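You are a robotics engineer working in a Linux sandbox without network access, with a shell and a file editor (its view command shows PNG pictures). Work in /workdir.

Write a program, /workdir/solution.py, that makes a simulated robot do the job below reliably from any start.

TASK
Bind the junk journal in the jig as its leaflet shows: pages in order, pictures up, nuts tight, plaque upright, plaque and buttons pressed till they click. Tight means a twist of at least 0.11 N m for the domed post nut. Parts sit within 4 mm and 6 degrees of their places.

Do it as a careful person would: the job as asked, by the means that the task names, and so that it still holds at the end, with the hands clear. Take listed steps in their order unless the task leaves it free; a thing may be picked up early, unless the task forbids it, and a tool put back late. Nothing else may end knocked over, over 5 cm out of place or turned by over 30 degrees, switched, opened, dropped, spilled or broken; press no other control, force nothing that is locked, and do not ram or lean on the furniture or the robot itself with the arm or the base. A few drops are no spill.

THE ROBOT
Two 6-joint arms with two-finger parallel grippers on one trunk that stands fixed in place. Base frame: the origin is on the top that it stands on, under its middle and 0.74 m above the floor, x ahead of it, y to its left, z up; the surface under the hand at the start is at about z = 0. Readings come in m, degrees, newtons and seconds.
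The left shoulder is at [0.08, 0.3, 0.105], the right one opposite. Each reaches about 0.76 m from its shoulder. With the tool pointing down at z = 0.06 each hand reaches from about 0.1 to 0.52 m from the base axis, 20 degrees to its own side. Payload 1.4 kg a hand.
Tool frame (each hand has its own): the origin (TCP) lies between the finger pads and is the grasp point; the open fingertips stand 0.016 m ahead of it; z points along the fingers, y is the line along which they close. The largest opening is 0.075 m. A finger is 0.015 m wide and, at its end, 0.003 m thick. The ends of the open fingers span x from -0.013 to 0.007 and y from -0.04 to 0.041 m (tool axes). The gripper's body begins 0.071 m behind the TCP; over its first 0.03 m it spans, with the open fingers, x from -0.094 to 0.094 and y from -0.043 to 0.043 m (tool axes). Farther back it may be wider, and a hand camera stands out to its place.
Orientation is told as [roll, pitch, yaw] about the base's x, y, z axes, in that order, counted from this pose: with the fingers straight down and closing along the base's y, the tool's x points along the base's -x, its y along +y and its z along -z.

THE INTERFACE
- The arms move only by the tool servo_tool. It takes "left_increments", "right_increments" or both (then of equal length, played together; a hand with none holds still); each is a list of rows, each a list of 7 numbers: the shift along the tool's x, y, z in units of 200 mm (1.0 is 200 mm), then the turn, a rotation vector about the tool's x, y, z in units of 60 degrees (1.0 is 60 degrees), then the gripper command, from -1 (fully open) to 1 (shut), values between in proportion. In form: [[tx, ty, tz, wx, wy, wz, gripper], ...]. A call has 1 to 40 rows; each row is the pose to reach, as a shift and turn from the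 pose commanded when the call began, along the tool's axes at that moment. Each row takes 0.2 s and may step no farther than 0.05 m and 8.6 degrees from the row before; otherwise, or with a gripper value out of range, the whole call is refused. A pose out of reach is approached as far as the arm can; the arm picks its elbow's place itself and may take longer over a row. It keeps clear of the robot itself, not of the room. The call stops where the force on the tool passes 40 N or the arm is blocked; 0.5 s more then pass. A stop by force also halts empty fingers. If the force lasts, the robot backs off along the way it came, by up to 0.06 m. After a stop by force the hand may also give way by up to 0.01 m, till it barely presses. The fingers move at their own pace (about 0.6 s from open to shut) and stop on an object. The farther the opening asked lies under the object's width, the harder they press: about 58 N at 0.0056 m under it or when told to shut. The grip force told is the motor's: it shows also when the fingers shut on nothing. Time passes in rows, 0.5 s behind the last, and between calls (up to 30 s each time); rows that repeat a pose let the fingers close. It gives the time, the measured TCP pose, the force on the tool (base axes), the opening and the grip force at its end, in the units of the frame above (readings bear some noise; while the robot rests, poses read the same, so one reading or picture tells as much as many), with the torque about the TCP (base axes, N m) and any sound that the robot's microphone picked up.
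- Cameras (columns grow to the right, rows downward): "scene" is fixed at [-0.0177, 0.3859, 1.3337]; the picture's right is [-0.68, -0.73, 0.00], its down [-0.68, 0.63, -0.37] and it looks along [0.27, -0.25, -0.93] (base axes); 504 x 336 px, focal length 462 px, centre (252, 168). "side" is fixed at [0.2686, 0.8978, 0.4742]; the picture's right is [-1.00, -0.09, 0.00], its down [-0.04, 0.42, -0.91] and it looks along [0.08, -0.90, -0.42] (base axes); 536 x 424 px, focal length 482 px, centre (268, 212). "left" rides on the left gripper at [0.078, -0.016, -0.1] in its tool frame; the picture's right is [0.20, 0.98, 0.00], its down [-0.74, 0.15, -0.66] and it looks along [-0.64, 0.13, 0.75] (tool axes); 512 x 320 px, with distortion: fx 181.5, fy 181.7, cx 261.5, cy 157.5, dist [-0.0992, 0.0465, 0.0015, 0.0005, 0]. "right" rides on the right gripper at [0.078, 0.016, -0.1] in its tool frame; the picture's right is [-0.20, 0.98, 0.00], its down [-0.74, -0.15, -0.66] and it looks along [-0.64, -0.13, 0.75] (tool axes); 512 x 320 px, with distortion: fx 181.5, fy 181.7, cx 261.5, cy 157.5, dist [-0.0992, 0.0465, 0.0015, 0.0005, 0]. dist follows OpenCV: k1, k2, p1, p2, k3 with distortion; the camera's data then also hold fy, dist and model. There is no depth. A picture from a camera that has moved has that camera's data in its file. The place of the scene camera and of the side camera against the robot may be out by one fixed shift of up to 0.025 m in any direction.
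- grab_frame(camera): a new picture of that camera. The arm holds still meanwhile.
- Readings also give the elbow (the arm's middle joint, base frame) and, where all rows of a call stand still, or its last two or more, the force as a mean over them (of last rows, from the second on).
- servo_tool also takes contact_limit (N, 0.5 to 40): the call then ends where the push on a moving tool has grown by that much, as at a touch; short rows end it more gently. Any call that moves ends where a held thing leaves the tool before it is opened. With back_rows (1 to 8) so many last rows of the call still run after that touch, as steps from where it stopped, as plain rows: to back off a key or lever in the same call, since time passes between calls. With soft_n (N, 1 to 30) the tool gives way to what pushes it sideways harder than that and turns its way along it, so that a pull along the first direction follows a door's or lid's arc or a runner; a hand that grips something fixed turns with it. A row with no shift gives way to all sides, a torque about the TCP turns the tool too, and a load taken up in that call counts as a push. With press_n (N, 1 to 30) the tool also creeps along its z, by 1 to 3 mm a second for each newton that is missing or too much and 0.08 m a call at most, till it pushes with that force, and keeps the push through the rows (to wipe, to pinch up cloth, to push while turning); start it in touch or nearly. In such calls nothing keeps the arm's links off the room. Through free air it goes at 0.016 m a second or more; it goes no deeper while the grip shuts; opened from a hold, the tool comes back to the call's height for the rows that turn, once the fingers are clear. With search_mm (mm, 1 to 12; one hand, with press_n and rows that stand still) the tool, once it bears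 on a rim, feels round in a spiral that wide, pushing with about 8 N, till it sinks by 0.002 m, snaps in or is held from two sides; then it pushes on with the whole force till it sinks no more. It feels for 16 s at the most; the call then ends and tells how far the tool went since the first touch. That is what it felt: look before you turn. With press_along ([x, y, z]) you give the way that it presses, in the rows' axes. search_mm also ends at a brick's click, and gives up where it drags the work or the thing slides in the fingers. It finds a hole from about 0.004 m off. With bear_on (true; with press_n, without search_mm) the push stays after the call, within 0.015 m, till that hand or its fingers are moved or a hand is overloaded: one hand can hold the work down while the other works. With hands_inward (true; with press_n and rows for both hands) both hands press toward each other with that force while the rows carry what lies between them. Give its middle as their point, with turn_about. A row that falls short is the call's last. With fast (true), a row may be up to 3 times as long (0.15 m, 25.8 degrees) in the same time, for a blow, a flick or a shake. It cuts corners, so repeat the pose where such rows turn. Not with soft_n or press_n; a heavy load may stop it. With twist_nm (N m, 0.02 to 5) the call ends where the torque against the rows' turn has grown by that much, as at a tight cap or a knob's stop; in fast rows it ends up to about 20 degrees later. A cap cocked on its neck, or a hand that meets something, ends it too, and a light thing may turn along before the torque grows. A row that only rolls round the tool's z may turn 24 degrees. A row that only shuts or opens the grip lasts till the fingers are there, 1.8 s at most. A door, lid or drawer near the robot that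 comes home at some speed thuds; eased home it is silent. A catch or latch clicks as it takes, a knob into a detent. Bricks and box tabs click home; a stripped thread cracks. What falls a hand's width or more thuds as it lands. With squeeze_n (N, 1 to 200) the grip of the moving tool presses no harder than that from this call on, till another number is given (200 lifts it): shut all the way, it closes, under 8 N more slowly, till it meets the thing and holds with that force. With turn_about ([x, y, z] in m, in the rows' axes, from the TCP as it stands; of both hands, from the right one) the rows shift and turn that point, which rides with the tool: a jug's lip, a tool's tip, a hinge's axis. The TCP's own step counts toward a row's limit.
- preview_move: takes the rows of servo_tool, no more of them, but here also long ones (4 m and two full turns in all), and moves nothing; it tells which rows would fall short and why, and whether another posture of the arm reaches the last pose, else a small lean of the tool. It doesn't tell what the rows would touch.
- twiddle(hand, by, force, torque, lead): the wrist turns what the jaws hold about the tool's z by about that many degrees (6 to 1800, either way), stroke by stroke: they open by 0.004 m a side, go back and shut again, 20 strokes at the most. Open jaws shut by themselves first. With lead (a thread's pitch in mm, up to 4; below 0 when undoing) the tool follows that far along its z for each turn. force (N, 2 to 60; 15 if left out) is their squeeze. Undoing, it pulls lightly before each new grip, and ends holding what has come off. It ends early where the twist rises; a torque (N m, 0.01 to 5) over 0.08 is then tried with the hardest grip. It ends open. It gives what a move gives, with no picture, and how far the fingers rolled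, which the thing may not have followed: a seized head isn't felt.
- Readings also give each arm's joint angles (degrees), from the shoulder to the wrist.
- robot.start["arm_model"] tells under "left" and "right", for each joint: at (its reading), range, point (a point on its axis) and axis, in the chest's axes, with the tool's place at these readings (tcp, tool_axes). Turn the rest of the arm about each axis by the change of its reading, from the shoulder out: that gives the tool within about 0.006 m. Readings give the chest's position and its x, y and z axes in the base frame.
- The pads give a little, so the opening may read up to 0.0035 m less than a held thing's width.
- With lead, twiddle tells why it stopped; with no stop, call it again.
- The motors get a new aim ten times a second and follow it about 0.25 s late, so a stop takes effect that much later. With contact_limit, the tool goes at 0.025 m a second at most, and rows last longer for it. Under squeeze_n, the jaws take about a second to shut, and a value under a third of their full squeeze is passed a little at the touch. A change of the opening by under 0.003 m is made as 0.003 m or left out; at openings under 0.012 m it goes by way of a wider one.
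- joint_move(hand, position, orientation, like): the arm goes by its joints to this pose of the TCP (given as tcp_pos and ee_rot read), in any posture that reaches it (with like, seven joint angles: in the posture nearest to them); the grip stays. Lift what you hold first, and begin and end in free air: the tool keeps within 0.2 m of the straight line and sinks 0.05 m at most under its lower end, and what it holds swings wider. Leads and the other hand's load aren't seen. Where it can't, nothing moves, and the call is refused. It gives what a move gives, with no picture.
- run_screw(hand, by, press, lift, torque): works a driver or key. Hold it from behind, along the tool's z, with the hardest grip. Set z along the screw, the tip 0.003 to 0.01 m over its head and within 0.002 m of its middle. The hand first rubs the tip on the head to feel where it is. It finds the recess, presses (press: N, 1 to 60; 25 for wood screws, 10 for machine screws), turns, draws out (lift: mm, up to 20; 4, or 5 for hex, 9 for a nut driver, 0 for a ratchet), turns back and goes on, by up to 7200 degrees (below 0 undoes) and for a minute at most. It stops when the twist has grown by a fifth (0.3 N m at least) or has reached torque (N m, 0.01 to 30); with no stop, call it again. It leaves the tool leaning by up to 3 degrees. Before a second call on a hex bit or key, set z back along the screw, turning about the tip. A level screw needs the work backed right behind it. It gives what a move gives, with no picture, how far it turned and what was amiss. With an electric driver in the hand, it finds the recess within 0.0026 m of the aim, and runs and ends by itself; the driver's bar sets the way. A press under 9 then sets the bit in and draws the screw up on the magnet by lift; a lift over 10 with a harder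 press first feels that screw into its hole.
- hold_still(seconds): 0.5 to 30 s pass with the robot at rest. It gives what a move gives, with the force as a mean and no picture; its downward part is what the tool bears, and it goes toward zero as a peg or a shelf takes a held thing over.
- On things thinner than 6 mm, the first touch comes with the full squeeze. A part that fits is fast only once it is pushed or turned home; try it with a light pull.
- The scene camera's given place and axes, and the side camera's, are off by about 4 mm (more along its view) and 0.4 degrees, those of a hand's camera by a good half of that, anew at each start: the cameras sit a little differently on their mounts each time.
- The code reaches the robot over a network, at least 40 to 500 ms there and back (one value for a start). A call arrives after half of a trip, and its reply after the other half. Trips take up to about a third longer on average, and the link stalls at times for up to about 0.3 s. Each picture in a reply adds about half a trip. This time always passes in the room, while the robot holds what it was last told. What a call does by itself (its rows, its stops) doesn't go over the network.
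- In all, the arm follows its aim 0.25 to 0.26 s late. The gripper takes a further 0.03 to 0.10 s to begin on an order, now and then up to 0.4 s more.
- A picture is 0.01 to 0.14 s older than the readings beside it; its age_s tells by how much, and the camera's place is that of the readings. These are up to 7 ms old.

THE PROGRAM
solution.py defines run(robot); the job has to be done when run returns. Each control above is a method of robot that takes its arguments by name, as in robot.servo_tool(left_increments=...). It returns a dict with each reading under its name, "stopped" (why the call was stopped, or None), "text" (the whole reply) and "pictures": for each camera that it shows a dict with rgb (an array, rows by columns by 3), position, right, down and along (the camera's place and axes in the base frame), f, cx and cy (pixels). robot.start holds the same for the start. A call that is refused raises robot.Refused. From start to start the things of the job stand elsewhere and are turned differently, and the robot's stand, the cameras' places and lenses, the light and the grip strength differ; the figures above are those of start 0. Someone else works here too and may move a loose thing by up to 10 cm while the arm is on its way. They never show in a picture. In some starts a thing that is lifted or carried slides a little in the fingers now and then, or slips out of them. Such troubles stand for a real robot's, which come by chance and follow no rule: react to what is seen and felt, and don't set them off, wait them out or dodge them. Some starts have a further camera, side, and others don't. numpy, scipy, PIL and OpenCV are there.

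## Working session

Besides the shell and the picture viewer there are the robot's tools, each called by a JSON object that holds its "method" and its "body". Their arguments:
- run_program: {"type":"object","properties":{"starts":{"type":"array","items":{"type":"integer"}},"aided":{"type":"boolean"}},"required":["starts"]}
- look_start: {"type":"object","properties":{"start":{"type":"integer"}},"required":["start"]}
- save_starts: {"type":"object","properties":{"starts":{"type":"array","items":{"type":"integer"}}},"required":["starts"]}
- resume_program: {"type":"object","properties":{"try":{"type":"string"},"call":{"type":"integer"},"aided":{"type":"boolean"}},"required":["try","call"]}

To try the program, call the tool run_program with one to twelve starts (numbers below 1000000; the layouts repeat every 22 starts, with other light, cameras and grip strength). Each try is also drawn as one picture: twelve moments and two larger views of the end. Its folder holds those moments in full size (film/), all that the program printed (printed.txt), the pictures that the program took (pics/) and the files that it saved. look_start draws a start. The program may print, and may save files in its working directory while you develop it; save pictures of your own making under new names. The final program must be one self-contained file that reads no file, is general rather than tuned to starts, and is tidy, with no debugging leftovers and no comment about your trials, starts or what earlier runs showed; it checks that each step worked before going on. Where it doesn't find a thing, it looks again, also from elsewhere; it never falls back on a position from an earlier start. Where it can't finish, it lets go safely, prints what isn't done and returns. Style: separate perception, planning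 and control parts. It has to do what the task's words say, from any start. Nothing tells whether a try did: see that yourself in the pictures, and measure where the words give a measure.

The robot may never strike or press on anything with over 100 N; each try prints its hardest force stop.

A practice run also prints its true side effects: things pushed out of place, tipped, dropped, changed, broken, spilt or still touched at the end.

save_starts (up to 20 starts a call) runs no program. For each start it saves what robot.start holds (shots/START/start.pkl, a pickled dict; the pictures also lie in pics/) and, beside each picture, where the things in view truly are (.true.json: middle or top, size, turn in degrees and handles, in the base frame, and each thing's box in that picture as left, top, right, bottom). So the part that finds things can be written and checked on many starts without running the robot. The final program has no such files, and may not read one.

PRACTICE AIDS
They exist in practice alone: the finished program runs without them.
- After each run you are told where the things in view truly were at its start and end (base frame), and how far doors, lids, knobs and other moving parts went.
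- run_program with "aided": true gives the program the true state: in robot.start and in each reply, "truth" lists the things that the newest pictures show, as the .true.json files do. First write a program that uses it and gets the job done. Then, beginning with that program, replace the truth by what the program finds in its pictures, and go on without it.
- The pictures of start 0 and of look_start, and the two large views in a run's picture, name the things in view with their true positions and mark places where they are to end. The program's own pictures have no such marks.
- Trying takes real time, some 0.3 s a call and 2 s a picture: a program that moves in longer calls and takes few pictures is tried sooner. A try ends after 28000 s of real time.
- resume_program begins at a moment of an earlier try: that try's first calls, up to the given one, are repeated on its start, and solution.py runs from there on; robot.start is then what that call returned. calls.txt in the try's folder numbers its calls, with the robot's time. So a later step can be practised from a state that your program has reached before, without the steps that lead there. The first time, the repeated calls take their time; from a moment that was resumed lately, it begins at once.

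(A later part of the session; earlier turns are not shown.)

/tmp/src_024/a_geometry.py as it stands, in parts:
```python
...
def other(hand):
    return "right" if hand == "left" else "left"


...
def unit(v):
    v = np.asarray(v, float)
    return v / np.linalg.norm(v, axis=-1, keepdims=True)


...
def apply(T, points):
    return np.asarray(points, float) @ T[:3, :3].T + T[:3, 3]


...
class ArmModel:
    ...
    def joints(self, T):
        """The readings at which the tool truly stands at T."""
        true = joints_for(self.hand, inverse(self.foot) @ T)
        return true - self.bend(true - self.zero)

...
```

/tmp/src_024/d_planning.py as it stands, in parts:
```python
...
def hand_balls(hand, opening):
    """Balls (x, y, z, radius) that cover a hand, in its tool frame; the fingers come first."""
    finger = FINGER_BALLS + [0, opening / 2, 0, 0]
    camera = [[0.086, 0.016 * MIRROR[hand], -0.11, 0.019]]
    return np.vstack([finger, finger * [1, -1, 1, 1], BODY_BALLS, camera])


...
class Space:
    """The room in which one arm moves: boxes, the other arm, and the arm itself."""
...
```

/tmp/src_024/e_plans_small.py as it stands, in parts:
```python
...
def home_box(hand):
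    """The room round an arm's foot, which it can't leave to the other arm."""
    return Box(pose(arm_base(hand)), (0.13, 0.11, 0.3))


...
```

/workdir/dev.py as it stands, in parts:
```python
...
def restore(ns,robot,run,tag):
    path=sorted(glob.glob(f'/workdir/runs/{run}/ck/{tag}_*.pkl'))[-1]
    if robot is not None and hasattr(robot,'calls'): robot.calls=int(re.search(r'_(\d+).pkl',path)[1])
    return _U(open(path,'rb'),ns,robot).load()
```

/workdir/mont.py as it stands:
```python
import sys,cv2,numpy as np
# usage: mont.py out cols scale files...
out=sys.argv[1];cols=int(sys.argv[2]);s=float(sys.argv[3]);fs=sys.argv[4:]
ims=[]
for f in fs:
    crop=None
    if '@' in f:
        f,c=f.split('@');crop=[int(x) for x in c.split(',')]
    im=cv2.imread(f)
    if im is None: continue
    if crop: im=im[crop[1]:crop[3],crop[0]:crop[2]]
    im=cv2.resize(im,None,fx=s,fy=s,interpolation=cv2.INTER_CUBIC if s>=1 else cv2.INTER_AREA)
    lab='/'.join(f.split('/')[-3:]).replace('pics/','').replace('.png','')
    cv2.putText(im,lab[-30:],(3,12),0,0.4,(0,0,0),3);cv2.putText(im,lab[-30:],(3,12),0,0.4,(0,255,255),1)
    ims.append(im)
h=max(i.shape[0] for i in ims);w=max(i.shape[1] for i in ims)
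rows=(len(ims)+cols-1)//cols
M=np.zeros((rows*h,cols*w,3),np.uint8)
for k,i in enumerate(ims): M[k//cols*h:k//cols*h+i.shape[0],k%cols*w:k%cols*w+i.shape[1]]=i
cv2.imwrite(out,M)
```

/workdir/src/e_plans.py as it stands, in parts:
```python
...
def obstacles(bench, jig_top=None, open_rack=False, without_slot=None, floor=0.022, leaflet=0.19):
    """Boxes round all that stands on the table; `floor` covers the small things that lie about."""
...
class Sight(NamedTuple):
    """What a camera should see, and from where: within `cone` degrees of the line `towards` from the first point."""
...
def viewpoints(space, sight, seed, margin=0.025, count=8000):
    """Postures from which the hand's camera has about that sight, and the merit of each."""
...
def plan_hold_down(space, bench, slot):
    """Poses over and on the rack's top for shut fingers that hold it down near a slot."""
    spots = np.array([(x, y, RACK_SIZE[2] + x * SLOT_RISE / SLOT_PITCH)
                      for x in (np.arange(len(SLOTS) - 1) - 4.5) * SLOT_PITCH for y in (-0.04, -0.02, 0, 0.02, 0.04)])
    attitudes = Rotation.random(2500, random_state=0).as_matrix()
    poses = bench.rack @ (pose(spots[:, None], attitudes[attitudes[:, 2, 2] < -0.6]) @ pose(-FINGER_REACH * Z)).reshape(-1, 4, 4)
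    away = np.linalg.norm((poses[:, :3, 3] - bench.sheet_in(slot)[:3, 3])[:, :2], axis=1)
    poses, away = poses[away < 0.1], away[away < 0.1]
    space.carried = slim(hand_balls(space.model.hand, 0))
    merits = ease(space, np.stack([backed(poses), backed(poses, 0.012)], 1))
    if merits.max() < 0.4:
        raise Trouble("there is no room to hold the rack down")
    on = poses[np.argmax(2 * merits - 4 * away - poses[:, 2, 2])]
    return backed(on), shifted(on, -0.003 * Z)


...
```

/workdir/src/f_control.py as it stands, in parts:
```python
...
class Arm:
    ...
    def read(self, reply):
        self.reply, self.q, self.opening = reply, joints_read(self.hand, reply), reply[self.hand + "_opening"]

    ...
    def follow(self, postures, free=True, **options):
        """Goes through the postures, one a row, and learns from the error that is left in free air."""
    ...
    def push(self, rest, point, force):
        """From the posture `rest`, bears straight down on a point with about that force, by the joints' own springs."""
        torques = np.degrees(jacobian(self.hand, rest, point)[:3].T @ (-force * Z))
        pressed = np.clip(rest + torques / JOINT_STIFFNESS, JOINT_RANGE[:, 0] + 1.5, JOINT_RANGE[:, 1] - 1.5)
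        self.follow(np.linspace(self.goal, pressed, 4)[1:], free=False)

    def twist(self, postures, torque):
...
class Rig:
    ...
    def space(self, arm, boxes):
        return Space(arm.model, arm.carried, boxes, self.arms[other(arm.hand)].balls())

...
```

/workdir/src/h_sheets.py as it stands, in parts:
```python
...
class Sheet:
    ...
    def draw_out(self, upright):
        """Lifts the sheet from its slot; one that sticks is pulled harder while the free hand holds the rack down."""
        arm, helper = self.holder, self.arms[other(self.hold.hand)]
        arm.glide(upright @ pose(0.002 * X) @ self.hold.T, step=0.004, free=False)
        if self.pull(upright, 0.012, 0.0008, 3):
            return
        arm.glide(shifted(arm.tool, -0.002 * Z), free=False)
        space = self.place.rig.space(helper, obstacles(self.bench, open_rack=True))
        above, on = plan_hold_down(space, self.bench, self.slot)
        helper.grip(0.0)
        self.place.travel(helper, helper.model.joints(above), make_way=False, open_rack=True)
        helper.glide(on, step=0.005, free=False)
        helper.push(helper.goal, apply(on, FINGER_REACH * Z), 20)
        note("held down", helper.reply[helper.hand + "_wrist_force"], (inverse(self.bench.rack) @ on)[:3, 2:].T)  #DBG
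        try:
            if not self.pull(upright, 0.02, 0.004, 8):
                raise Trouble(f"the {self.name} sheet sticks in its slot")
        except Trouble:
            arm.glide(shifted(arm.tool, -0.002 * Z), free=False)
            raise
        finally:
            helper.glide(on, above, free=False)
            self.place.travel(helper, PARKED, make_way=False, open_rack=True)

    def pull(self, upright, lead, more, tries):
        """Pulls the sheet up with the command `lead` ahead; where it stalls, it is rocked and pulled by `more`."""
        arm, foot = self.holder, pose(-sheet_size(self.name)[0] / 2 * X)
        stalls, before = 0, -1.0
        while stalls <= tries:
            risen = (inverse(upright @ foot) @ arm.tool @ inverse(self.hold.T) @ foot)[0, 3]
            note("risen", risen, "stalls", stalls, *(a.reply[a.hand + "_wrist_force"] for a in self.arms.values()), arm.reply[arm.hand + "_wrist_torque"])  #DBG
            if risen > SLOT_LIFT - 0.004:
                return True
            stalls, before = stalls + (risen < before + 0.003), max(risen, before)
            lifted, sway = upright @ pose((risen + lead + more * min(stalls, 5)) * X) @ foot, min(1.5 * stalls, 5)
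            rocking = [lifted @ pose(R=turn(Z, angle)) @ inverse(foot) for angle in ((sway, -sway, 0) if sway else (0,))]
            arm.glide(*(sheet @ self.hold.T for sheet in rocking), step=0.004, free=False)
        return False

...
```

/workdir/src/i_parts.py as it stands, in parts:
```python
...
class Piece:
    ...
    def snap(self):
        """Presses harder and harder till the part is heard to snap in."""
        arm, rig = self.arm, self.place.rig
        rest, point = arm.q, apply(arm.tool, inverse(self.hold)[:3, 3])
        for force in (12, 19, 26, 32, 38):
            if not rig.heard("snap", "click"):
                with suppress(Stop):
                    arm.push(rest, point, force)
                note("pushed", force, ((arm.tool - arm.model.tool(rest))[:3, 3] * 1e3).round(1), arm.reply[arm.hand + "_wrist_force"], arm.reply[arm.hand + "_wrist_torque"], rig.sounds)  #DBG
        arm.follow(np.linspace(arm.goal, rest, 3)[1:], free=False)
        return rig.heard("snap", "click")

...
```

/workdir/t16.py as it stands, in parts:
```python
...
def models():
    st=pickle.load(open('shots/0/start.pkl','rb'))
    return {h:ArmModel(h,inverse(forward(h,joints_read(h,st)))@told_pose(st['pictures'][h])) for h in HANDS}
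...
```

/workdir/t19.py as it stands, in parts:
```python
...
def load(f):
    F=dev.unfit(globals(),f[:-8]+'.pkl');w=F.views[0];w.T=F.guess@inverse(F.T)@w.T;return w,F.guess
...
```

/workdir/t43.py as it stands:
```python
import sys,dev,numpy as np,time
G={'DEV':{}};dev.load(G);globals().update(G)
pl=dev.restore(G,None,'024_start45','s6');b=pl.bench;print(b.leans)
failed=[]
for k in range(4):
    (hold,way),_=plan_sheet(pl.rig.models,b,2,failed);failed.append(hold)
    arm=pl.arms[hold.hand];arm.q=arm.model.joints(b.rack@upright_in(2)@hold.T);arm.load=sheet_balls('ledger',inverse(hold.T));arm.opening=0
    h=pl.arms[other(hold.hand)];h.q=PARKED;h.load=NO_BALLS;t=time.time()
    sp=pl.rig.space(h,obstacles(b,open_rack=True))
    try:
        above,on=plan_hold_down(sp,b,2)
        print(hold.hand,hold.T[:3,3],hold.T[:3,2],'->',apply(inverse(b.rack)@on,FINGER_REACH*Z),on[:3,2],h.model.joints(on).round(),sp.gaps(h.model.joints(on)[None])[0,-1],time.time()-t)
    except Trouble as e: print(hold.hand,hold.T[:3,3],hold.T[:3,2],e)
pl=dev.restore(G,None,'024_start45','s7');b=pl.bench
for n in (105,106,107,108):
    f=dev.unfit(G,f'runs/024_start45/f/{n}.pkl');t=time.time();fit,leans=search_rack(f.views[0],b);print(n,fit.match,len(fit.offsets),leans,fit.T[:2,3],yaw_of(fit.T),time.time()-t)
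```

{"method": "run_program", "body": {"starts": [1,45,23,67]}}

```text
start 1: the program ran to its end; ended at 403 s after 164 calls; force stops 0; side effects: page rack is still touched; jj page6 is still touched; picture: runs/027_start1/film.png
truly, at the start (base frame, m): blue card page middle [0.373, -0.212, 0.098], turned -83.0 degrees; ledger page middle [0.222, -0.234, 0.074], turned -83.0 degrees; red card page middle [0.449, -0.203, 0.11], turned -83.0 degrees; green card page middle [0.323, -0.219, 0.09], turned -83.0 degrees; ledger page middle [0.247, -0.229, 0.078], turned -83.0 degrees; pink card page middle [0.424, -0.206, 0.106], turned -83.0 degrees; ledger page middle [0.267, -0.226, 0.082], turned -83.0 degrees; yellow card page middle [0.348, -0.215, 0.094], turned -83.0 degrees; purple card page middle [0.399, -0.209, 0.102], turned -83.0 degrees; ledger page middle [0.298, -0.224, 0.086], turned -83.0 degrees; front cover middle [0.466, -0.198, 0.117], turned -82.0 degrees; spine strip middle [0.31, 0.275, 0.018], turned -90.0 degrees; brass washer middle [0.35, 0.195, 0.018], turned 90.0 degrees; brass washer middle [0.305, 0.195, 0.018], turned 90.0 degrees; domed post nut middle [0.389, 0.128, 0.009], turned 15.0 degrees; snap button middle [0.091, 0.093, 0.004], turned -178.0 degrees
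truly, at the end (base frame, m): blue card page middle [0.369, -0.207, 0.098], turned -83.0 degrees; ledger page middle [0.22, 0.043, 0.045], turned -90.0 degrees; red card page middle [0.445, -0.198, 0.11], turned -83.0 degrees; green card page middle [0.318, -0.213, 0.09], turned -83.0 degrees; ledger page middle [0.22, 0.043, 0.046], turned -90.0 degrees; pink card page middle [0.419, -0.201, 0.106], turned -83.0 degrees; ledger page middle [0.262, -0.222, 0.082], turned -84.0 degrees; yellow card page middle [0.343, -0.209, 0.094], turned -83.0 degrees; purple card page middle [0.394, -0.204, 0.102], turned -83.0 degrees; ledger page middle [0.293, -0.218, 0.086], turned -83.0 degrees; front cover middle [0.462, -0.193, 0.117], turned -83.0 degrees; spine strip middle [0.31, 0.275, 0.018], turned -90.0 degrees; domed post nut middle [0.389, 0.128, 0.009], turned 15.0 degrees; snap button middle [0.091, 0.093, 0.004], turned -178.0 degrees; domed post nut middle [0.238, 0.125, 0.009], turned -147.0 degrees; snap button middle [0.079, -0.003, 0.004], turned 66.0 degrees
<run_path>.Stop: the right arm was stopped: out of reach
calls 164 t 402.6 cpu 22

start 45: the program ran to its end; ended at 384 s after 172 calls; force stops 0; side effects: page rack is still touched; jj page6 is still touched; picture: runs/027_start45/film.png
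truly, at the start (base frame, m): blue card page middle [0.373, -0.211, 0.098], turned -83.0 degrees; ledger page middle [0.222, -0.233, 0.074], turned -83.0 degrees; red card page middle [0.449, -0.202, 0.11], turned -83.0 degrees; green card page middle [0.323, -0.218, 0.09], turned -83.0 degrees; ledger page middle [0.247, -0.228, 0.078], turned -83.0 degrees; pink card page middle [0.424, -0.205, 0.106], turned -83.0 degrees; ledger page middle [0.266, -0.225, 0.082], turned -83.0 degrees; yellow card page middle [0.348, -0.214, 0.094], turned -83.0 degrees; purple card page middle [0.399, -0.208, 0.102], turned -83.0 degrees; ledger page middle [0.298, -0.223, 0.086], turned -83.0 degrees; front cover middle [0.466, -0.198, 0.117], turned -82.0 degrees; spine strip middle [0.31, 0.275, 0.018], turned -90.0 degrees; brass washer middle [0.35, 0.195, 0.018], turned 90.0 degrees; brass washer middle [0.305, 0.195, 0.018], turned 90.0 degrees; domed post nut middle [0.389, 0.128, 0.009], turned 15.0 degrees; snap button middle [0.091, 0.093, 0.004], turned -178.0 degrees
truly, at the end (base frame, m): blue card page middle [0.368, -0.206, 0.098], turned -83.0 degrees; ledger page middle [0.221, 0.043, 0.045], turned -90.0 degrees; red card page middle [0.444, -0.197, 0.11], turned -83.0 degrees; green card page middle [0.318, -0.212, 0.09], turned -83.0 degrees; ledger page middle [0.22, 0.043, 0.046], turned -90.0 degrees; pink card page middle [0.419, -0.201, 0.106], turned -83.0 degrees; ledger page middle [0.262, -0.221, 0.082], turned -84.0 degrees; yellow card page middle [0.343, -0.208, 0.094], turned -83.0 degrees; purple card page middle [0.394, -0.203, 0.102], turned -83.0 degrees; ledger page middle [0.293, -0.218, 0.086], turned -83.0 degrees; front cover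 middle [0.461, -0.193, 0.117], turned -83.0 degrees; spine strip middle [0.31, 0.275, 0.018], turned -90.0 degrees; brass washer middle [0.35, 0.195, 0.018], turned 90.0 degrees; brass washer middle [0.305, 0.195, 0.018], turned 90.0 degrees; domed post nut middle [0.389, 0.128, 0.009], turned 15.0 degrees; snap button middle [0.091, 0.093, 0.004], turned -178.0 degrees
<run_path>.Stop: the right arm was stopped: out of reach
calls 172 t 384.0 cpu 23

start 23: the program ran to its end; ended at 428 s after 191 calls; force stops 0; side effects: jj page6 is still touched; picture: runs/027_start23/film.png
truly, at the start (base frame, m): blue card page middle [0.373, -0.212, 0.098], turned -83.0 degrees; ledger page middle [0.221, -0.233, 0.074], turned -83.0 degrees; red card page middle [0.449, -0.203, 0.11], turned -83.0 degrees; green card page middle [0.322, -0.219, 0.09], turned -83.0 degrees; ledger page middle [0.247, -0.228, 0.078], turned -83.0 degrees; pink card page middle [0.424, -0.206, 0.106], turned -83.0 degrees; ledger page middle [0.266, -0.225, 0.082], turned -83.0 degrees; yellow card page middle [0.348, -0.215, 0.094], turned -83.0 degrees; purple card page middle [0.398, -0.209, 0.102], turned -83.0 degrees; ledger page middle [0.297, -0.224, 0.086], turned -83.0 degrees; front cover middle [0.466, -0.199, 0.117], turned -82.0 degrees; spine strip middle [0.31, 0.275, 0.018], turned -90.0 degrees; brass washer middle [0.35, 0.195, 0.018], turned 90.0 degrees; brass washer middle [0.305, 0.195, 0.018], turned 90.0 degrees; domed post nut middle [0.389, 0.128, 0.009], turned 15.0 degrees; snap button middle [0.091, 0.093, 0.004], turned -178.0 degrees
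truly, at the end (base frame, m): blue card page middle [0.367, -0.208, 0.098], turned -83.0 degrees; ledger page middle [0.221, 0.043, 0.045], turned -90.0 degrees; red card page middle [0.443, -0.199, 0.11], turned -83.0 degrees; green card page middle [0.317, -0.214, 0.09], turned -83.0 degrees; ledger page middle [0.221, 0.043, 0.046], turned -90.0 degrees; pink card page middle [0.418, -0.202, 0.106], turned -83.0 degrees; ledger page middle [0.264, -0.232, 0.243], turned -84.0 degrees; yellow card page middle [0.342, -0.21, 0.094], turned -83.0 degrees; purple card page middle [0.393, -0.205, 0.102], turned -83.0 degrees; ledger page middle [0.291, -0.22, 0.086], turned -83.0 degrees; front cover middle [0.46, -0.195, 0.117], turned -83.0 degrees; spine strip middle [0.31, 0.275, 0.018], turned -90.0 degrees; brass washer middle [0.35, 0.195, 0.018], turned 90.0 degrees; brass washer middle [0.305, 0.195, 0.018], turned 90.0 degrees; domed post nut middle [0.389, 0.128, 0.009], turned 15.0 degrees; snap button middle [0.091, 0.093, 0.004], turned -178.0 degrees
calls 191 t 428.0 cpu 25

start 67: the program ran to its end; ended at 243 s after 112 calls; force stops 0; side effects: none; picture: runs/027_start67/film.png
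truly, at the start (base frame, m): blue card page middle [0.373, -0.212, 0.098], turned -83.0 degrees; ledger page middle [0.221, -0.233, 0.074], turned -83.0 degrees; red card page middle [0.449, -0.203, 0.11], turned -83.0 degrees; green card page middle [0.322, -0.218, 0.09], turned -83.0 degrees; ledger page middle [0.247, -0.228, 0.078], turned -83.0 degrees; pink card page middle [0.424, -0.206, 0.106], turned -83.0 degrees; ledger page middle [0.266, -0.225, 0.082], turned -83.0 degrees; yellow card page middle [0.348, -0.214, 0.094], turned -83.0 degrees; purple card page middle [0.398, -0.209, 0.102], turned -83.0 degrees; ledger page middle [0.297, -0.224, 0.086], turned -83.0 degrees; front cover middle [0.466, -0.198, 0.117], turned -82.0 degrees; spine strip middle [0.31, 0.275, 0.018], turned -90.0 degrees; brass washer middle [0.35, 0.195, 0.018], turned 90.0 degrees; domed post nut middle [0.389, 0.128, 0.009], turned 15.0 degrees; snap button middle [0.091, 0.093, 0.004], turned -178.0 degrees; domed post nut middle [0.238, 0.125, 0.009], turned -147.0 degrees
truly, at the end (base frame, m): blue card page middle [0.374, -0.212, 0.098], turned -83.0 degrees; ledger page middle [0.22, 0.043, 0.045], turned -90.0 degrees; red card page middle [0.45, -0.203, 0.11], turned -83.0 degrees; green card page middle [0.323, -0.218, 0.09], turned -83.0 degrees; ledger page middle [0.373, 0.061, 0.004], turned -90.0 degrees; pink card page middle [0.424, -0.206, 0.106], turned -83.0 degrees; ledger page middle [0.267, -0.226, 0.082], turned -83.0 degrees; yellow card page middle [0.348, -0.215, 0.094], turned -83.0 degrees; purple card page middle [0.399, -0.209, 0.102], turned -83.0 degrees; ledger page middle [0.298, -0.224, 0.086], turned -83.0 degrees; front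 cover middle [0.467, -0.198, 0.117], turned -82.0 degrees; spine strip middle [0.31, 0.275, 0.018], turned -90.0 degrees; brass washer middle [0.35, 0.195, 0.018], turned 90.0 degrees; domed post nut middle [0.389, 0.128, 0.009], turned 15.0 degrees; snap button middle [0.091, 0.093, 0.004], turned -178.0 degrees; domed post nut middle [0.238, 0.125, 0.009], turned -147.0 degrees
again, because the left arm was stopped: stopped in row 25 (left hand): the held thing left the tool; the commanded pose is now the measured one
again, because the left hand has lost what it held
<run_path>.Trouble: the left hand has lost what it held
calls 112 t 243.3 cpu 15
```

```bash
cd /workdir; for s in 1 45 23; do grep -E "risen|held down" runs/027_start$s/log.txt | sed -n '/stalls 1/,$p'| tail -12 | cut -c1-140; tail -3 runs/027_start$s/replies.txt | cut -c1-600; echo; done
```

```text
[156 378s c18] risen 0.002 stalls 1 [2.8, -5.2, -3.6] [1.9, 1.6, 0.7] [-0.36, 0.0, -0.09]
[157 381s c18] risen 0.003 stalls 2 [3.0, -6.1, -1.7] [0.8, 1.0, 1.7] [-0.31, -0.06, -0.05]
[158 384s c18] risen 0.003 stalls 3 [1.6, -5.4, -2.3] [1.3, 0.3, 2.0] [-0.28, -0.02, -0.03]
162 servo_tool right {'right_increments': 24} t 398.5 stop None p [0.22, -0.2721, 0.0812] F [-0.4, 2.5, 1.3] M [-0.03, 0.03, -0.04] o 0.0 44.9 []
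163 servo_tool right {'right_increments': 9} t 401.2 stop None p [0.2267, -0.256, 0.0496] F [-1.7, -5.3, 11.4] M [0.04, 0.17, 0.07] o 0.0 45.3 []
164 servo_tool right {'right_increments': 3} t 402.6 stop None p [0.2203, -0.257, 0.0449] F [-1.8, -1.1, 27.9] M [-0.04, 0.04, 0.0] o 0.0 45.5 ["right hand out of reach, approached as far as the arm can: row 3 (row 3: the arm would meet the robot's body; short by 0.005 m and 1.0 degrees)"]

[164 360s c19] risen 0.002 stalls 1 [2.8, -6.4, -2.2] [0.1, 0.1, 0.8] [-0.29, -0.05, -0.11]
[165 362s c19] risen 0.002 stalls 2 [3.1, -4.8, -0.1] [0.2, 0.2, 0.7] [-0.22, -0.01, 0.02]
[166 365s c19] risen 0.002 stalls 3 [2.3, -3.9, 0.9] [0.8, 0.8, 1.7] [-0.19, 0.0, -0.05]
170 servo_tool right {'right_increments': 32} t 380.4 stop None p [0.2188, -0.2706, 0.0789] F [-0.7, 2.0, -1.4] M [-0.05, -0.01, -0.05] o 0.0 45.5 []
171 servo_tool right {'right_increments': 9} t 382.8 stop None p [0.2271, -0.2541, 0.05] F [-1.0, -3.9, 8.1] M [-0.01, 0.13, 0.03] o 0.0 45.2 []
172 servo_tool right {'right_increments': 3} t 384.0 stop None p [0.2207, -0.2542, 0.0451] F [-2.7, -2.5, 23.5] M [-0.01, 0.07, 0.0] o 0.0 45.7 ["right hand out of reach, approached as far as the arm can: row 3 (row 3: the arm would meet the robot's body; short by 0.007 m and 2.0 degrees)"]

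[170 357s c19] risen 0.002 stalls 1 [3.8, -5.9, -0.7] [0.9, 0.0, 1.4] [-0.29, 0.06, -0.04]
[171 360s c19] risen 0.002 stalls 2 [2.8, -4.3, -2.4] [1.5, -0.4, 1.3] [-0.28, 0.01, -0.01]
[172 363s c19] risen 0.002 stalls 3 [2.3, -4.7, -1.0] [1.2, 0.1, 1.7] [-0.23, 0.04, 0.06]
[180 396s c23] held down [-1.0, -0.3, 23.5] [[ 0.3359 -0.2584 -0.9058]
[180 396s c23] risen -0.000 stalls 0 [1.2, -0.9, 1.6] [-1.0, -0.3, 23.5] [-0.03, 0.08, -0.08]
[181 398s c23] risen 0.001 stalls 0 [-1.8, 0.1, -6.1] [-2.0, 0.2, 24.8] [-0.22, -0.06, 0.02]
[182 399s c23] risen 0.001 stalls 1 [3.4, -9.4, -0.7] [-2.0, 0.1, 24.6] [0.57, 0.02, -0.03]
[183 402s c23] risen 0.001 stalls 2 [3.4, -7.4, -2.0] [-0.8, -1.6, 24.5] [0.08, -0.01, -0.02]
[184 405s c23] risen 0.001 stalls 3 [4.3, -10.1, -2.0] [-2.2, 1.7, 25.1] [0.62, 0.07, -0.09]
[185 408s c23] risen 0.001 stalls 4 [3.5, -7.6, -3.1] [0.1, -0.5, 25.1] [0.15, 0.0, -0.04]
[186 411s c23] risen 0.039 stalls 5 [2.4, -3.6, 1.5] [-2.2, -1.4, 25.0] [0.07, -0.01, 0.03]
188 servo_tool right {'right_increments': 40} t 424.2 stop None p [0.3116, -0.3012, 0.2283] F [-2.9, 0.0, -3.3] M [-0.02, -0.03, -0.02] o 0.0 46.0 []
189 servo_tool right {'right_increments': 2} t 425.3 stop None p [0.323, -0.2991, 0.2302] F [-1.3, 0.7, -3.4] M [-0.04, 0.08, -0.02] o 0.0 45.7 []
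190 servo_tool left {'left_increments': 10} t 428.0 stop None p [0.2608, -0.1845, 0.3067] F [-2.1, 4.5, -4.8] M [-0.02, -0.04, 0.05] o 0.0003 59.9 []
```

```bash
cd /workdir; tail -22 runs/027_start67/replies.txt | cut -c1-200; tail -45 runs/027_start67/log.txt | grep -v "^  " | cut -c1-150
```

```text
88 servo_tool left {'left_increments': 5} t 196.8 stop None p [0.2258, 0.1163, 0.0689] F [-3.2, -2.3, 0.1] M [0.05, -0.02, 0.06] o 0.0114 0.0 []
89 servo_tool left {'left_increments': 4} t 198.2 stop None p [0.2261, 0.1164, 0.0936] F [-1.5, -0.8, -2.2] M [0.02, -0.09, 0.01] o 0.0114 0.0 []
90 servo_tool left {'left_increments': 2} t 199.4 stop None p [0.2259, 0.1163, 0.0936] F [-0.6, 0.0, -1.9] M [0.01, -0.06, 0.01] o 0.0 42.0 []
91 servo_tool left {'left_increments': 6} t 201.2 stop None p [0.2189, 0.0898, 0.0936] F [2.7, 1.3, -0.3] M [-0.01, -0.01, -0.02] o 0.0 41.2 []
92 servo_tool left {'left_increments': 9} t 203.6 stop None p [0.2193, 0.089, 0.0517] F [1.1, 0.6, 1.3] M [0.02, 0.09, 0.0] o 0.0 41.6 []
93 servo_tool left {'left_increments': 6} t 205.4 stop None p [0.219, 0.0894, 0.0926] F [-1.8, -0.6, -1.9] M [0.0, -0.05, -0.06] o 0.0 41.6 []
95 servo_tool left {'left_increments': 2} t 206.9 stop None p [0.2192, 0.0899, 0.0936] F [0.5, -1.5, -0.8] M [-0.01, 0.04, 0.0] o 0.0141 0.0 []
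96 servo_tool right {'right_increments': 18} t 211.2 stop None p [0.3128, -0.3692, 0.2342] F [1.0, 1.2, 2.3] M [0.09, 0.03, -0.04] o 0.0 45.2 []
97 servo_tool left {'left_increments': 40} t 219.8 stop None p [0.2424, -0.159, 0.1766] F [1.6, -2.2, 2.1] M [-0.02, -0.05, -0.01] o 0.0141 0.0 []
98 servo_tool left {'left_increments': 3} t 221.1 stop None p [0.2437, -0.1538, 0.1639] F [-0.9, -0.5, 1.4] M [0.01, -0.05, 0.02] o 0.0141 0.2 []
100 servo_tool left {'left_increments': 2} t 222.5 stop None p [0.247, -0.1602, 0.1551] F [-2.2, 4.7, -1.4] M [0.09, -0.02, -0.03] o 0.0141 0.0 []
101 servo_tool left {'left_increments': 7} t 224.5 stop None p [0.2464, -0.1856, 0.1411] F [-3.3, 6.0, -1.6] M [0.0, 0.01, -0.01] o 0.0141 0.1 []
102 servo_tool left {'left_increments': 2} t 225.7 stop None p [0.2459, -0.1868, 0.142] F [-1.4, 3.8, 0.1] M [0.08, -0.07, -0.07] o 0.0003 59.4 []
103 servo_tool left {'left_increments': 4} t 227.1 stop None p [0.2364, -0.1895, 0.1432] F [1.0, -1.1, 0.4] M [-0.07, 0.05, -0.03] o 0.0003 60.0 []
104 servo_tool left {'left_increments': 3} t 228.3 stop None p [0.2363, -0.1879, 0.1504] F [1.0, -2.6, -1.5] M [-0.01, 0.0, -0.01] o 0.0003 60.1 []
105 servo_tool left {'left_increments': 2} t 229.3 stop None p [0.236, -0.1873, 0.1566] F [0.8, 1.2, -4.1] M [-0.11, 0.0, -0.05] o 0.0003 60.0 []
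106 servo_tool left {'left_increments': 2} t 230.3 stop None p [0.2363, -0.1865, 0.1626] F [0.0, 0.1, -2.4] M [-0.02, 0.0, -0.01] o 0.0003 60.4 []
107 servo_tool left {'left_increments': 2} t 231.4 stop None p [0.2367, -0.1871, 0.1692] F [0.1, 0.3, -2.0] M [0.01, 0.02, -0.05] o 0.0003 60.1 []
108 servo_tool left {'left_increments': 11} t 234.2 stop None p [0.2395, -0.1829, 0.3026] F [-2.5, 4.2, -4.4] M [-0.07, -0.02, 0.03] o 0.0003 60.0 []
110 servo_tool left {'left_increments': 25} t 240.3 stop stopped in row 25 (left hand): the held thing left the tool; the commanded pose is now the measured one p [0.3538, 0.0805, 0.3458] F [0.4, -1.4
111 servo_tool right {'right_increments': 2} t 241.5 stop None p [0.3127, -0.3693, 0.2328] F [-0.1, 0.6, 0.0] M [-0.01, -0.01, -0.02] o 0.02 0.0 []
112 servo_tool right {'right_increments': 6} t 243.3 stop None p [0.2911, -0.3632, 0.2663] F [-0.6, 1.5, -1.8] M [-0.05, -0.06, -0.05] o 0.02 0.0 []

Traceback (most recent call last):
<run_path>.Trouble: the left hand has lost what it held

During handling of the above exception, another exception occurred:

Traceback (most recent call last):
<run_path>.Trouble: the left hand has lost what it held
```

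View /workdir/runs/027_start67/film.png

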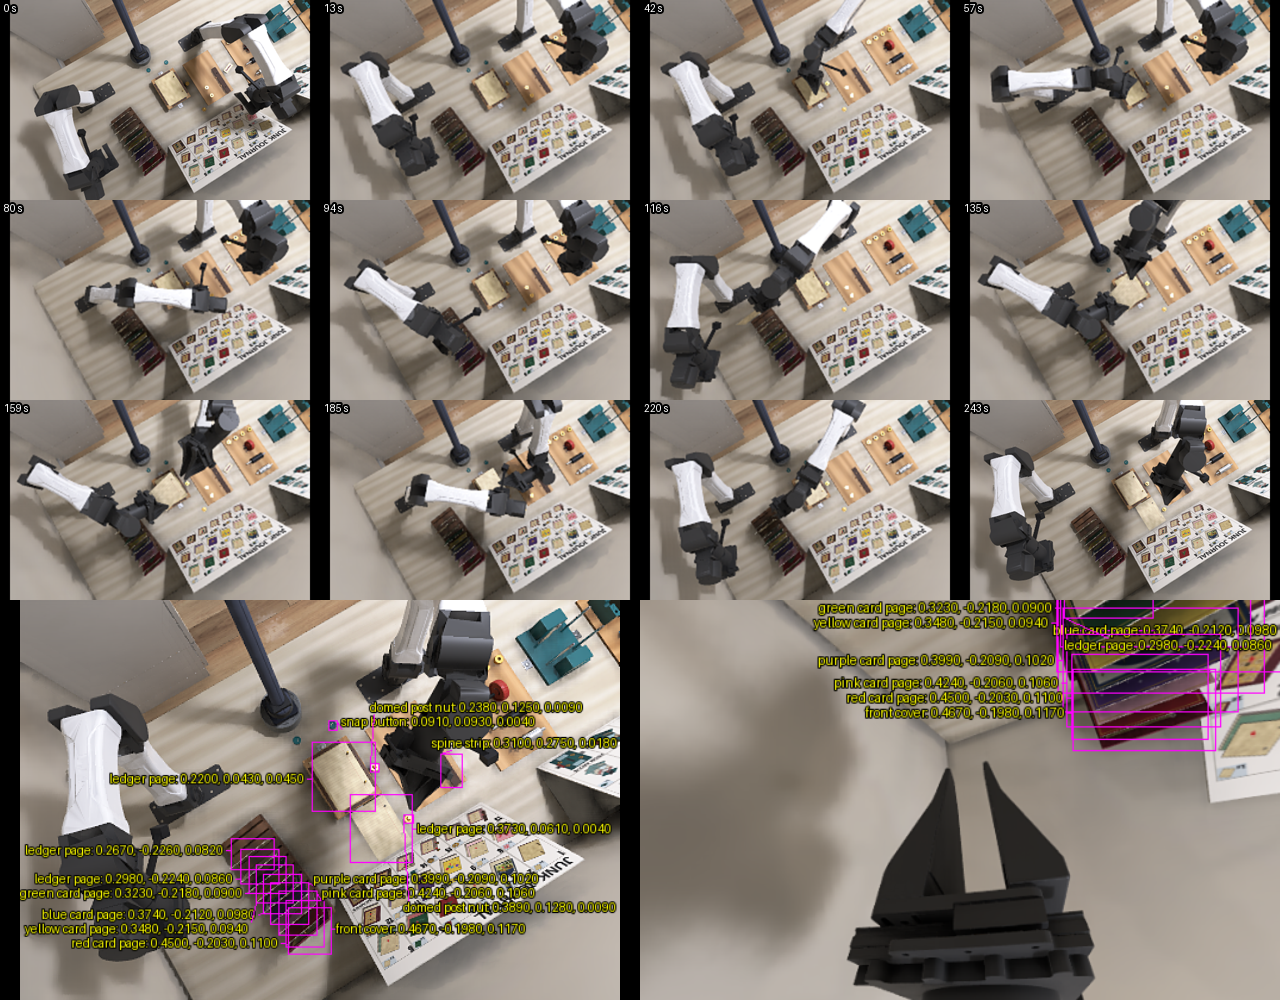

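```bash
cd /workdir; ls runs/027_start67/f | tail -6; ls runs/027_start67/film; grep "^110 " runs/027_start67/replies.txt | cut -c1-700; grep -B3 -A6 "^\[282 " runs/024_start49/log.txt | cut -c1-160; python mont.py v/a.png 2 1 $(ls runs/027_start67/f/*out.jpg) $(ls runs/027_start23/f/*out.jpg | head -2)
```

```text
028.pkl
028_rack.jpg
029.pkl
029_slot.jpg
030.pkl
030_out.jpg
00_0s.png
01_13s.png
02_42s.png
03_57s.png
04_80s.png
05_94s.png
06_116s.png
07_135s.png
08_159s.png
09_185s.png
10_220s.png
11_243s.png
110 servo_tool left {'left_increments': 25} t 240.3 stop stopped in row 25 (left hand): the held thing left the tool; the commanded pose is now the measured one p [0.3538, 0.0805, 0.3458] F [0.4, -1.4, 2.9] M [0.04, -0.04, -0.01] o 0.0 46.1 ['heard: thud, thud', 'stopped in row 25 (left hand): the held thing left the tool; the commanded pose is now the measured one']
[278 710s c24] move l 7 q [ 29. -37. 112.  33.  41. -43.] err [-0.29  0.43 -0.21  0.24 -0.35 -0.25] hd [-1. -1. -1.  1. -1. -1.] mm [ 1.5 -0.1 -0.8] [-0.1  -0.0
[279 712s c24] move r 7 q [ 24. -26. 119.  37.  32. -41.] err [-0.07  0.1  -0.18 -0.14 -0.01  0.58] hd [-1. -1.  1.  1. -1.  1.] mm [0.6 0.1 1. ] [ 0.14  0.17  
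[281 719s c24] move l 21 q [ 61. -38. 137. -19.  85.  29.] err [-0.02 -0.14  0.08  0.19 -0.18  0.18] hd [-1.  1.  1.  1. -1.  1.] mm [-0.7  0.3 -0.7] [-0.13  0.
[282 719s c24] #65 held_ledger match 0.43/128 d [-14.    9.6   0. ] [-0.   0.2 -1.1]
[283 728s c24] move l 33 q [ 25. -31. 139. -34.  27.  11.] err [ 0.07 -0.06  0.05 -0.28  0.17 -0.1 ] hd [-1.  1.  1.  1. -1.  1.] mm [ 0.  -0.2  0.8] [-0.1   0.
[284 730s c24] move l 7 q [ 34. -27. 135. -31.  36.   7.] err [ 0.07  0.01 -0.3   0.63  0.15 -0.22] hd [ 1.  1. -1.  1.  1. -1.] mm [ 0.3 -0.3  0.4] [-0.09 -0.0
[287 736s c24] move r 7 q [ 12. -23. 112.  61.  24. -61.] err [ 0.05  0.16 -0.8   0.94  0.17 -0.75] hd [-1.  1. -1.  1. -1. -1.] mm [-0.2 -0.2  2.3] [ 0.09  0.2
[288 742s c25] move l 29 q [-45.  -3. 160. -40.  20.  59.] err [-0.07 -0.02  0.2  -0.56  0.1   0.43] hd [-1.  1.  1.  1. -1.  1.] mm [-0.1  0.3  0.2] [-0.08 -0.
[290 750s c25] move r 25 q [47. 55. 29. 70. 71. 83.] err [-0.15 -0.31  0.96 -0.5   0.35  0.34] hd [ 1.  1. -1.  1.  1.  1.] mm [ 1.9 -1.3 -2.2] [ 0.14  0.17 -0.
[291 750s c25] #66 jig match 0.44/451 d [-0.1  0.7  0.5] [ 0.1  0.1 -0. ]
```

View /workdir/v/a.png

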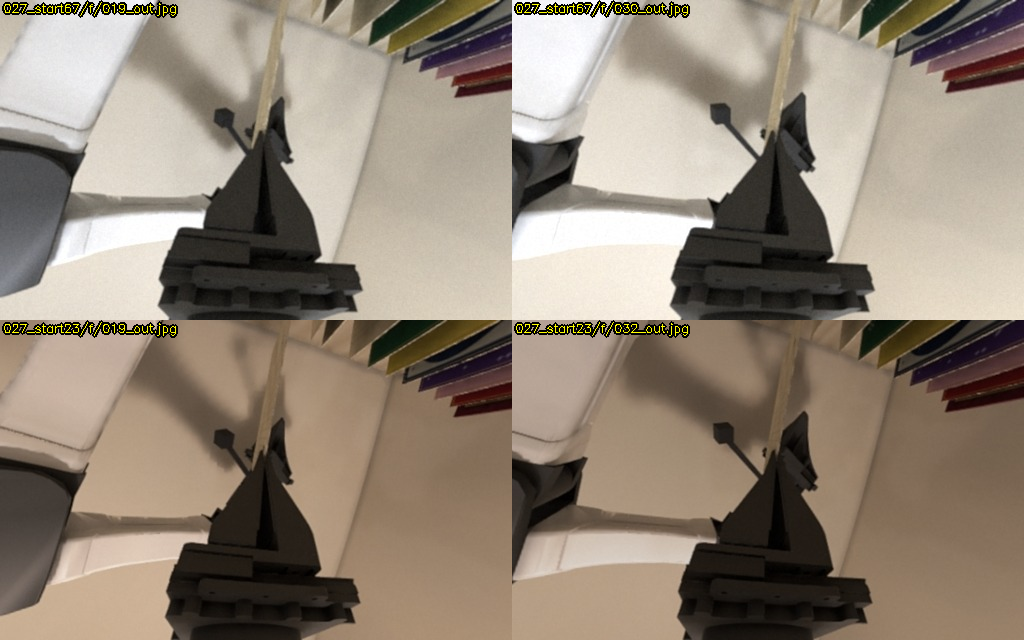

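```bash
cd /workdir; python - <<'E'
def sub(path,old,new,count=1):
    s=open(path).read();assert s.count(old)>=1,(path,old);open(path,'w').write(s.replace(old,new,count))
sub('src/h_sheets.py','''        helper.push(helper.goal, apply(on, FINGER_REACH * Z), 20)
''','''        helper.push(helper.goal, apply(on, FINGER_REACH * Z), 15)
''')
sub('src/h_sheets.py','self.pull(upright, 0.02, 0.004, 8)','self.pull(upright, 0.028, 0.004, 9)')
sub('src/h_sheets.py','more * min(stalls, 5)','more * stalls')
sub('src/f_control.py','''        self.follow(np.linspace(self.goal, pressed, 4)[1:], free=False)
''','''        with suppress(Stop):
            self.follow(np.linspace(self.goal, pressed, 4)[1:], free=False)
''')
sub('src/i_parts.py','''                with suppress(Stop):
                    arm.push(rest, point, force)
''','''                arm.push(rest, point, force)
''')
sub('src/e_plans.py','''    on = poses[np.argmax(2 * merits - 4 * away - poses[:, 2, 2])]''','''    folded = np.nan_to_num(np.maximum(space.model.joints(poses)[:, 2] - 135, 0))
    on = poses[np.argmax(2 * merits - 4 * away - poses[:, 2, 2] - folded / 40)]''')
E
python t43.py | head -2
```

```text
{2: 6.0, 3: 6.0, 5: 6.0, 7: 6.0, 10: 6.0}
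left [0.052 0.044 0.   ] [-0.5   -0.866  0.   ] -> [-0.1143  0.04    0.024 ] [ 0.3629 -0.2188 -0.9058] [ 72. -10. 142.  52. 115. -68.] 0.020697665583825332 3.2830212116241455
```

```bash
cd /workdir; for d in runs/024_start*; do awk '/checkpoint s11/{f=1} f&&/ jig match/{print $7}' $d/log.txt | cut -d/ -f1 | tr '\n' ' '; echo; done; grep -h "home_" runs/024_start*/log.txt | awk '{print $5,$7,$9,$10,$11,$12}' | sort | awk '{k=$1; a[k]=a[k]" "$2} END{for(k in a) print k,a[k]}' | sed 's#/[0-9]*##g'; grep -B2 -A1 "no hand finds" runs/024_start51/log.txt | cut -c1-200 | head -30
```

```text
0.38 0.29 0.43 0.40 0.25 0.27 0.47 0.43 0.44 0.44 0.42 0.40 0.42 


0.41 0.36 0.47 0.45 0.35 0.48 0.49 0.21 0.16 
0.41 0.41 0.37 0.38 0.41 0.52 0.48 0.40 0.39 0.40 
0.39 0.29 0.41 0.46 0.45 0.27 0.44 0.45 0.34 0.37 
0.41 0.33 0.37 0.33 0.47 0.41 0.41 0.41 0.33 
0.43 0.30 0.34 0.31 0.44 0.39 0.33 0.34 
0.33 0.29 0.37 0.43 0.42 
0.41 0.29 0.48 0.28 0.47 0.40 0.39 0.46 0.38 
0.39 0.41 0.38 0.43 0.37 0.46 0.46 0.38 0.39 
home_plaque  0.24 0.24 0.26 0.30 0.30 0.31 0.34
home_strip  0.11 0.21 0.24 0.25 0.27 0.28 0.38 0.43 0.49
home_button  0.39 0.48 0.49 0.49 0.51 0.52 0.52 0.53 0.53 0.54 0.54 0.55 0.56 0.57
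home_washer  0.26 0.27 0.28 0.30 0.30 0.32 0.33 0.33 0.34 0.34 0.34 0.35 0.36 0.37 0.37 0.37 0.38
home_nut  0.20 0.24 0.24 0.24 0.25 0.25 0.26 0.29 0.31 0.33 0.33 0.33 0.34 0.35 0.37
[881 2106s c86] #204 home_button match 0.49/26 d [ 0.6 -1.8  0.1] [0. 0. 0.]
[881 2106s c86] checkpoint p7 881
[881 2106s c86] AGAIN no hand finds a place to look from 
[881 2106s c86] AGAIN no hand finds a place to look from 
[881 2106s c86] AGAIN no hand finds a place to look from 
[881 2106s c86] AGAIN no hand finds a place to look from 
[881 2106s c86] AGAIN no hand finds a place to look from 
[881 2106s c86] AGAIN no hand finds a place to look from 
[881 2106s c87] AGAIN no hand finds a place to look from 
[883 2115s c87] move r 29 q [ 75. -26. 142.  65. 119. -36.] err [ 0.14 -0.26 -0.01 -0.09  0.86  0.34] hd [-1.  1.  1.  1. -1.  1.] mm [1.6 0.2 1.8] [-0.02 -0.02 -0.09  0.12  0.01  0.05  0.26  0.49  0.
```

```bash
cd /workdir; cat > t44.py <<'E'
import sys,dev,numpy as np,time
G={'DEV':{}};dev.load(G);globals().update(G)
lo=dev.restore(G,None,'024_start51','p7');b=lo.bench;pl=lo.place
print(b.jig[:3,3],b.rack[:3,3])
for h in b.hints:
    if h.look=='button':
        point=h.T[:3,3];away = unit((point - b.jig[:3, 3]) * [1, 1, 0] + 1e-6)
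        s=Sight(point + 0.025 * np.array([0 * X, X, Y, -X, -Y]), Z + 0.1 * away, 12, (0.15, 0.22))
        print(point,h.strength)
        for hand,model in pl.rig.models.items():
            for cone,d in ((12,(.15,.22)),(24,(.15,.28)),(36,(.15,.34))):
                s=s._replace(cone=cone,distances=d)
                print(hand,cone,[len(viewpoints(Space(model, hand_balls(hand, 0), [*obstacles(b), home_box(other(hand))]), s, seed)[0]) for seed in range(4)])
E
python t44.py; tail -30 runs/024_start51/log.txt | grep -v " move " | cut -c1-150
```

```text
[ 0.315  -0.2638  0.    ] [ 0.3086 -0.4945  0.    ]
[ 0.165  -0.2868  0.01  ] 2.5601344
left 12 [0, 0, 0, 0]
left 24 [0, 3, 0, 0]
left 36 [14, 16, 17, 15]
right 12 [0, 1, 0, 1]
right 24 [1, 3, 4, 7]
right 36 [10, 10, 5, 10]
[884 2115s c88] #205 lying_button match 0.52/26 d [0.3 2.8 0. ] [0. 0. 0.] 0 [ 171.3 -291.5    0. ]
[884 2115s c89] grasp button right True tip [-0.1219  0.2111  1.5149] tool z [-0.06  0.11 -0.99]
[888 2134s c89] #206 ready_button match 0.68/27 d [-0.1 -0.1 -0. ] [0. 0. 0.]
[891 2139s c89] touch gap 0.718 rise -0.442 short [ 0.1256 -0.0857 -3.0582]
[893 2140s c89] #207 at_button [ 0.2047 -0.022   0.2837]
[894 2142s c89] gripped 0.020 51.500
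[899 2157s c90] #208 jig match 0.34/612 d [ 0.7  0.  -0.6] [-0.1 -0.2  0.4]
[899 2157s c90] learnt right left over [0.0007 0.3864] zero [ 0.1  0.6  0.2  2.6 -0.6 -0.9] seat [-0.0044  0.0009  0.0013]
[899 2157s c90] #209 held_button match 0.43/30 d [-1.7  0.5  0. ] [ 0.1  0.1 -0. ] tilt 0.326 [0.36, 0.43]
[900 2161s c90] rim -1.468 [0.3, 1.9, 7.6]
[901 2165s c90] peck [0. 0. 0.] [ 0.8 -0.4 -1.7] [1.1, 1.8, 7.7]
[902 2166s c90] pushed 12 [-1.1  1.7 -1. ] [0.0, 0.1, 11.3] [-0.04, 0.0, 0.05] []
[903 2167s c90] pushed 19 [-1.1  2.1 -2.8] [-0.1, -0.7, 19.0] [-0.04, 0.11, 0.03] ['heard: snap']
[907 2172s c90] #210 home_button match 0.54/27 d [ 0.8 -0.   0. ] [0. 0. 0.]
```

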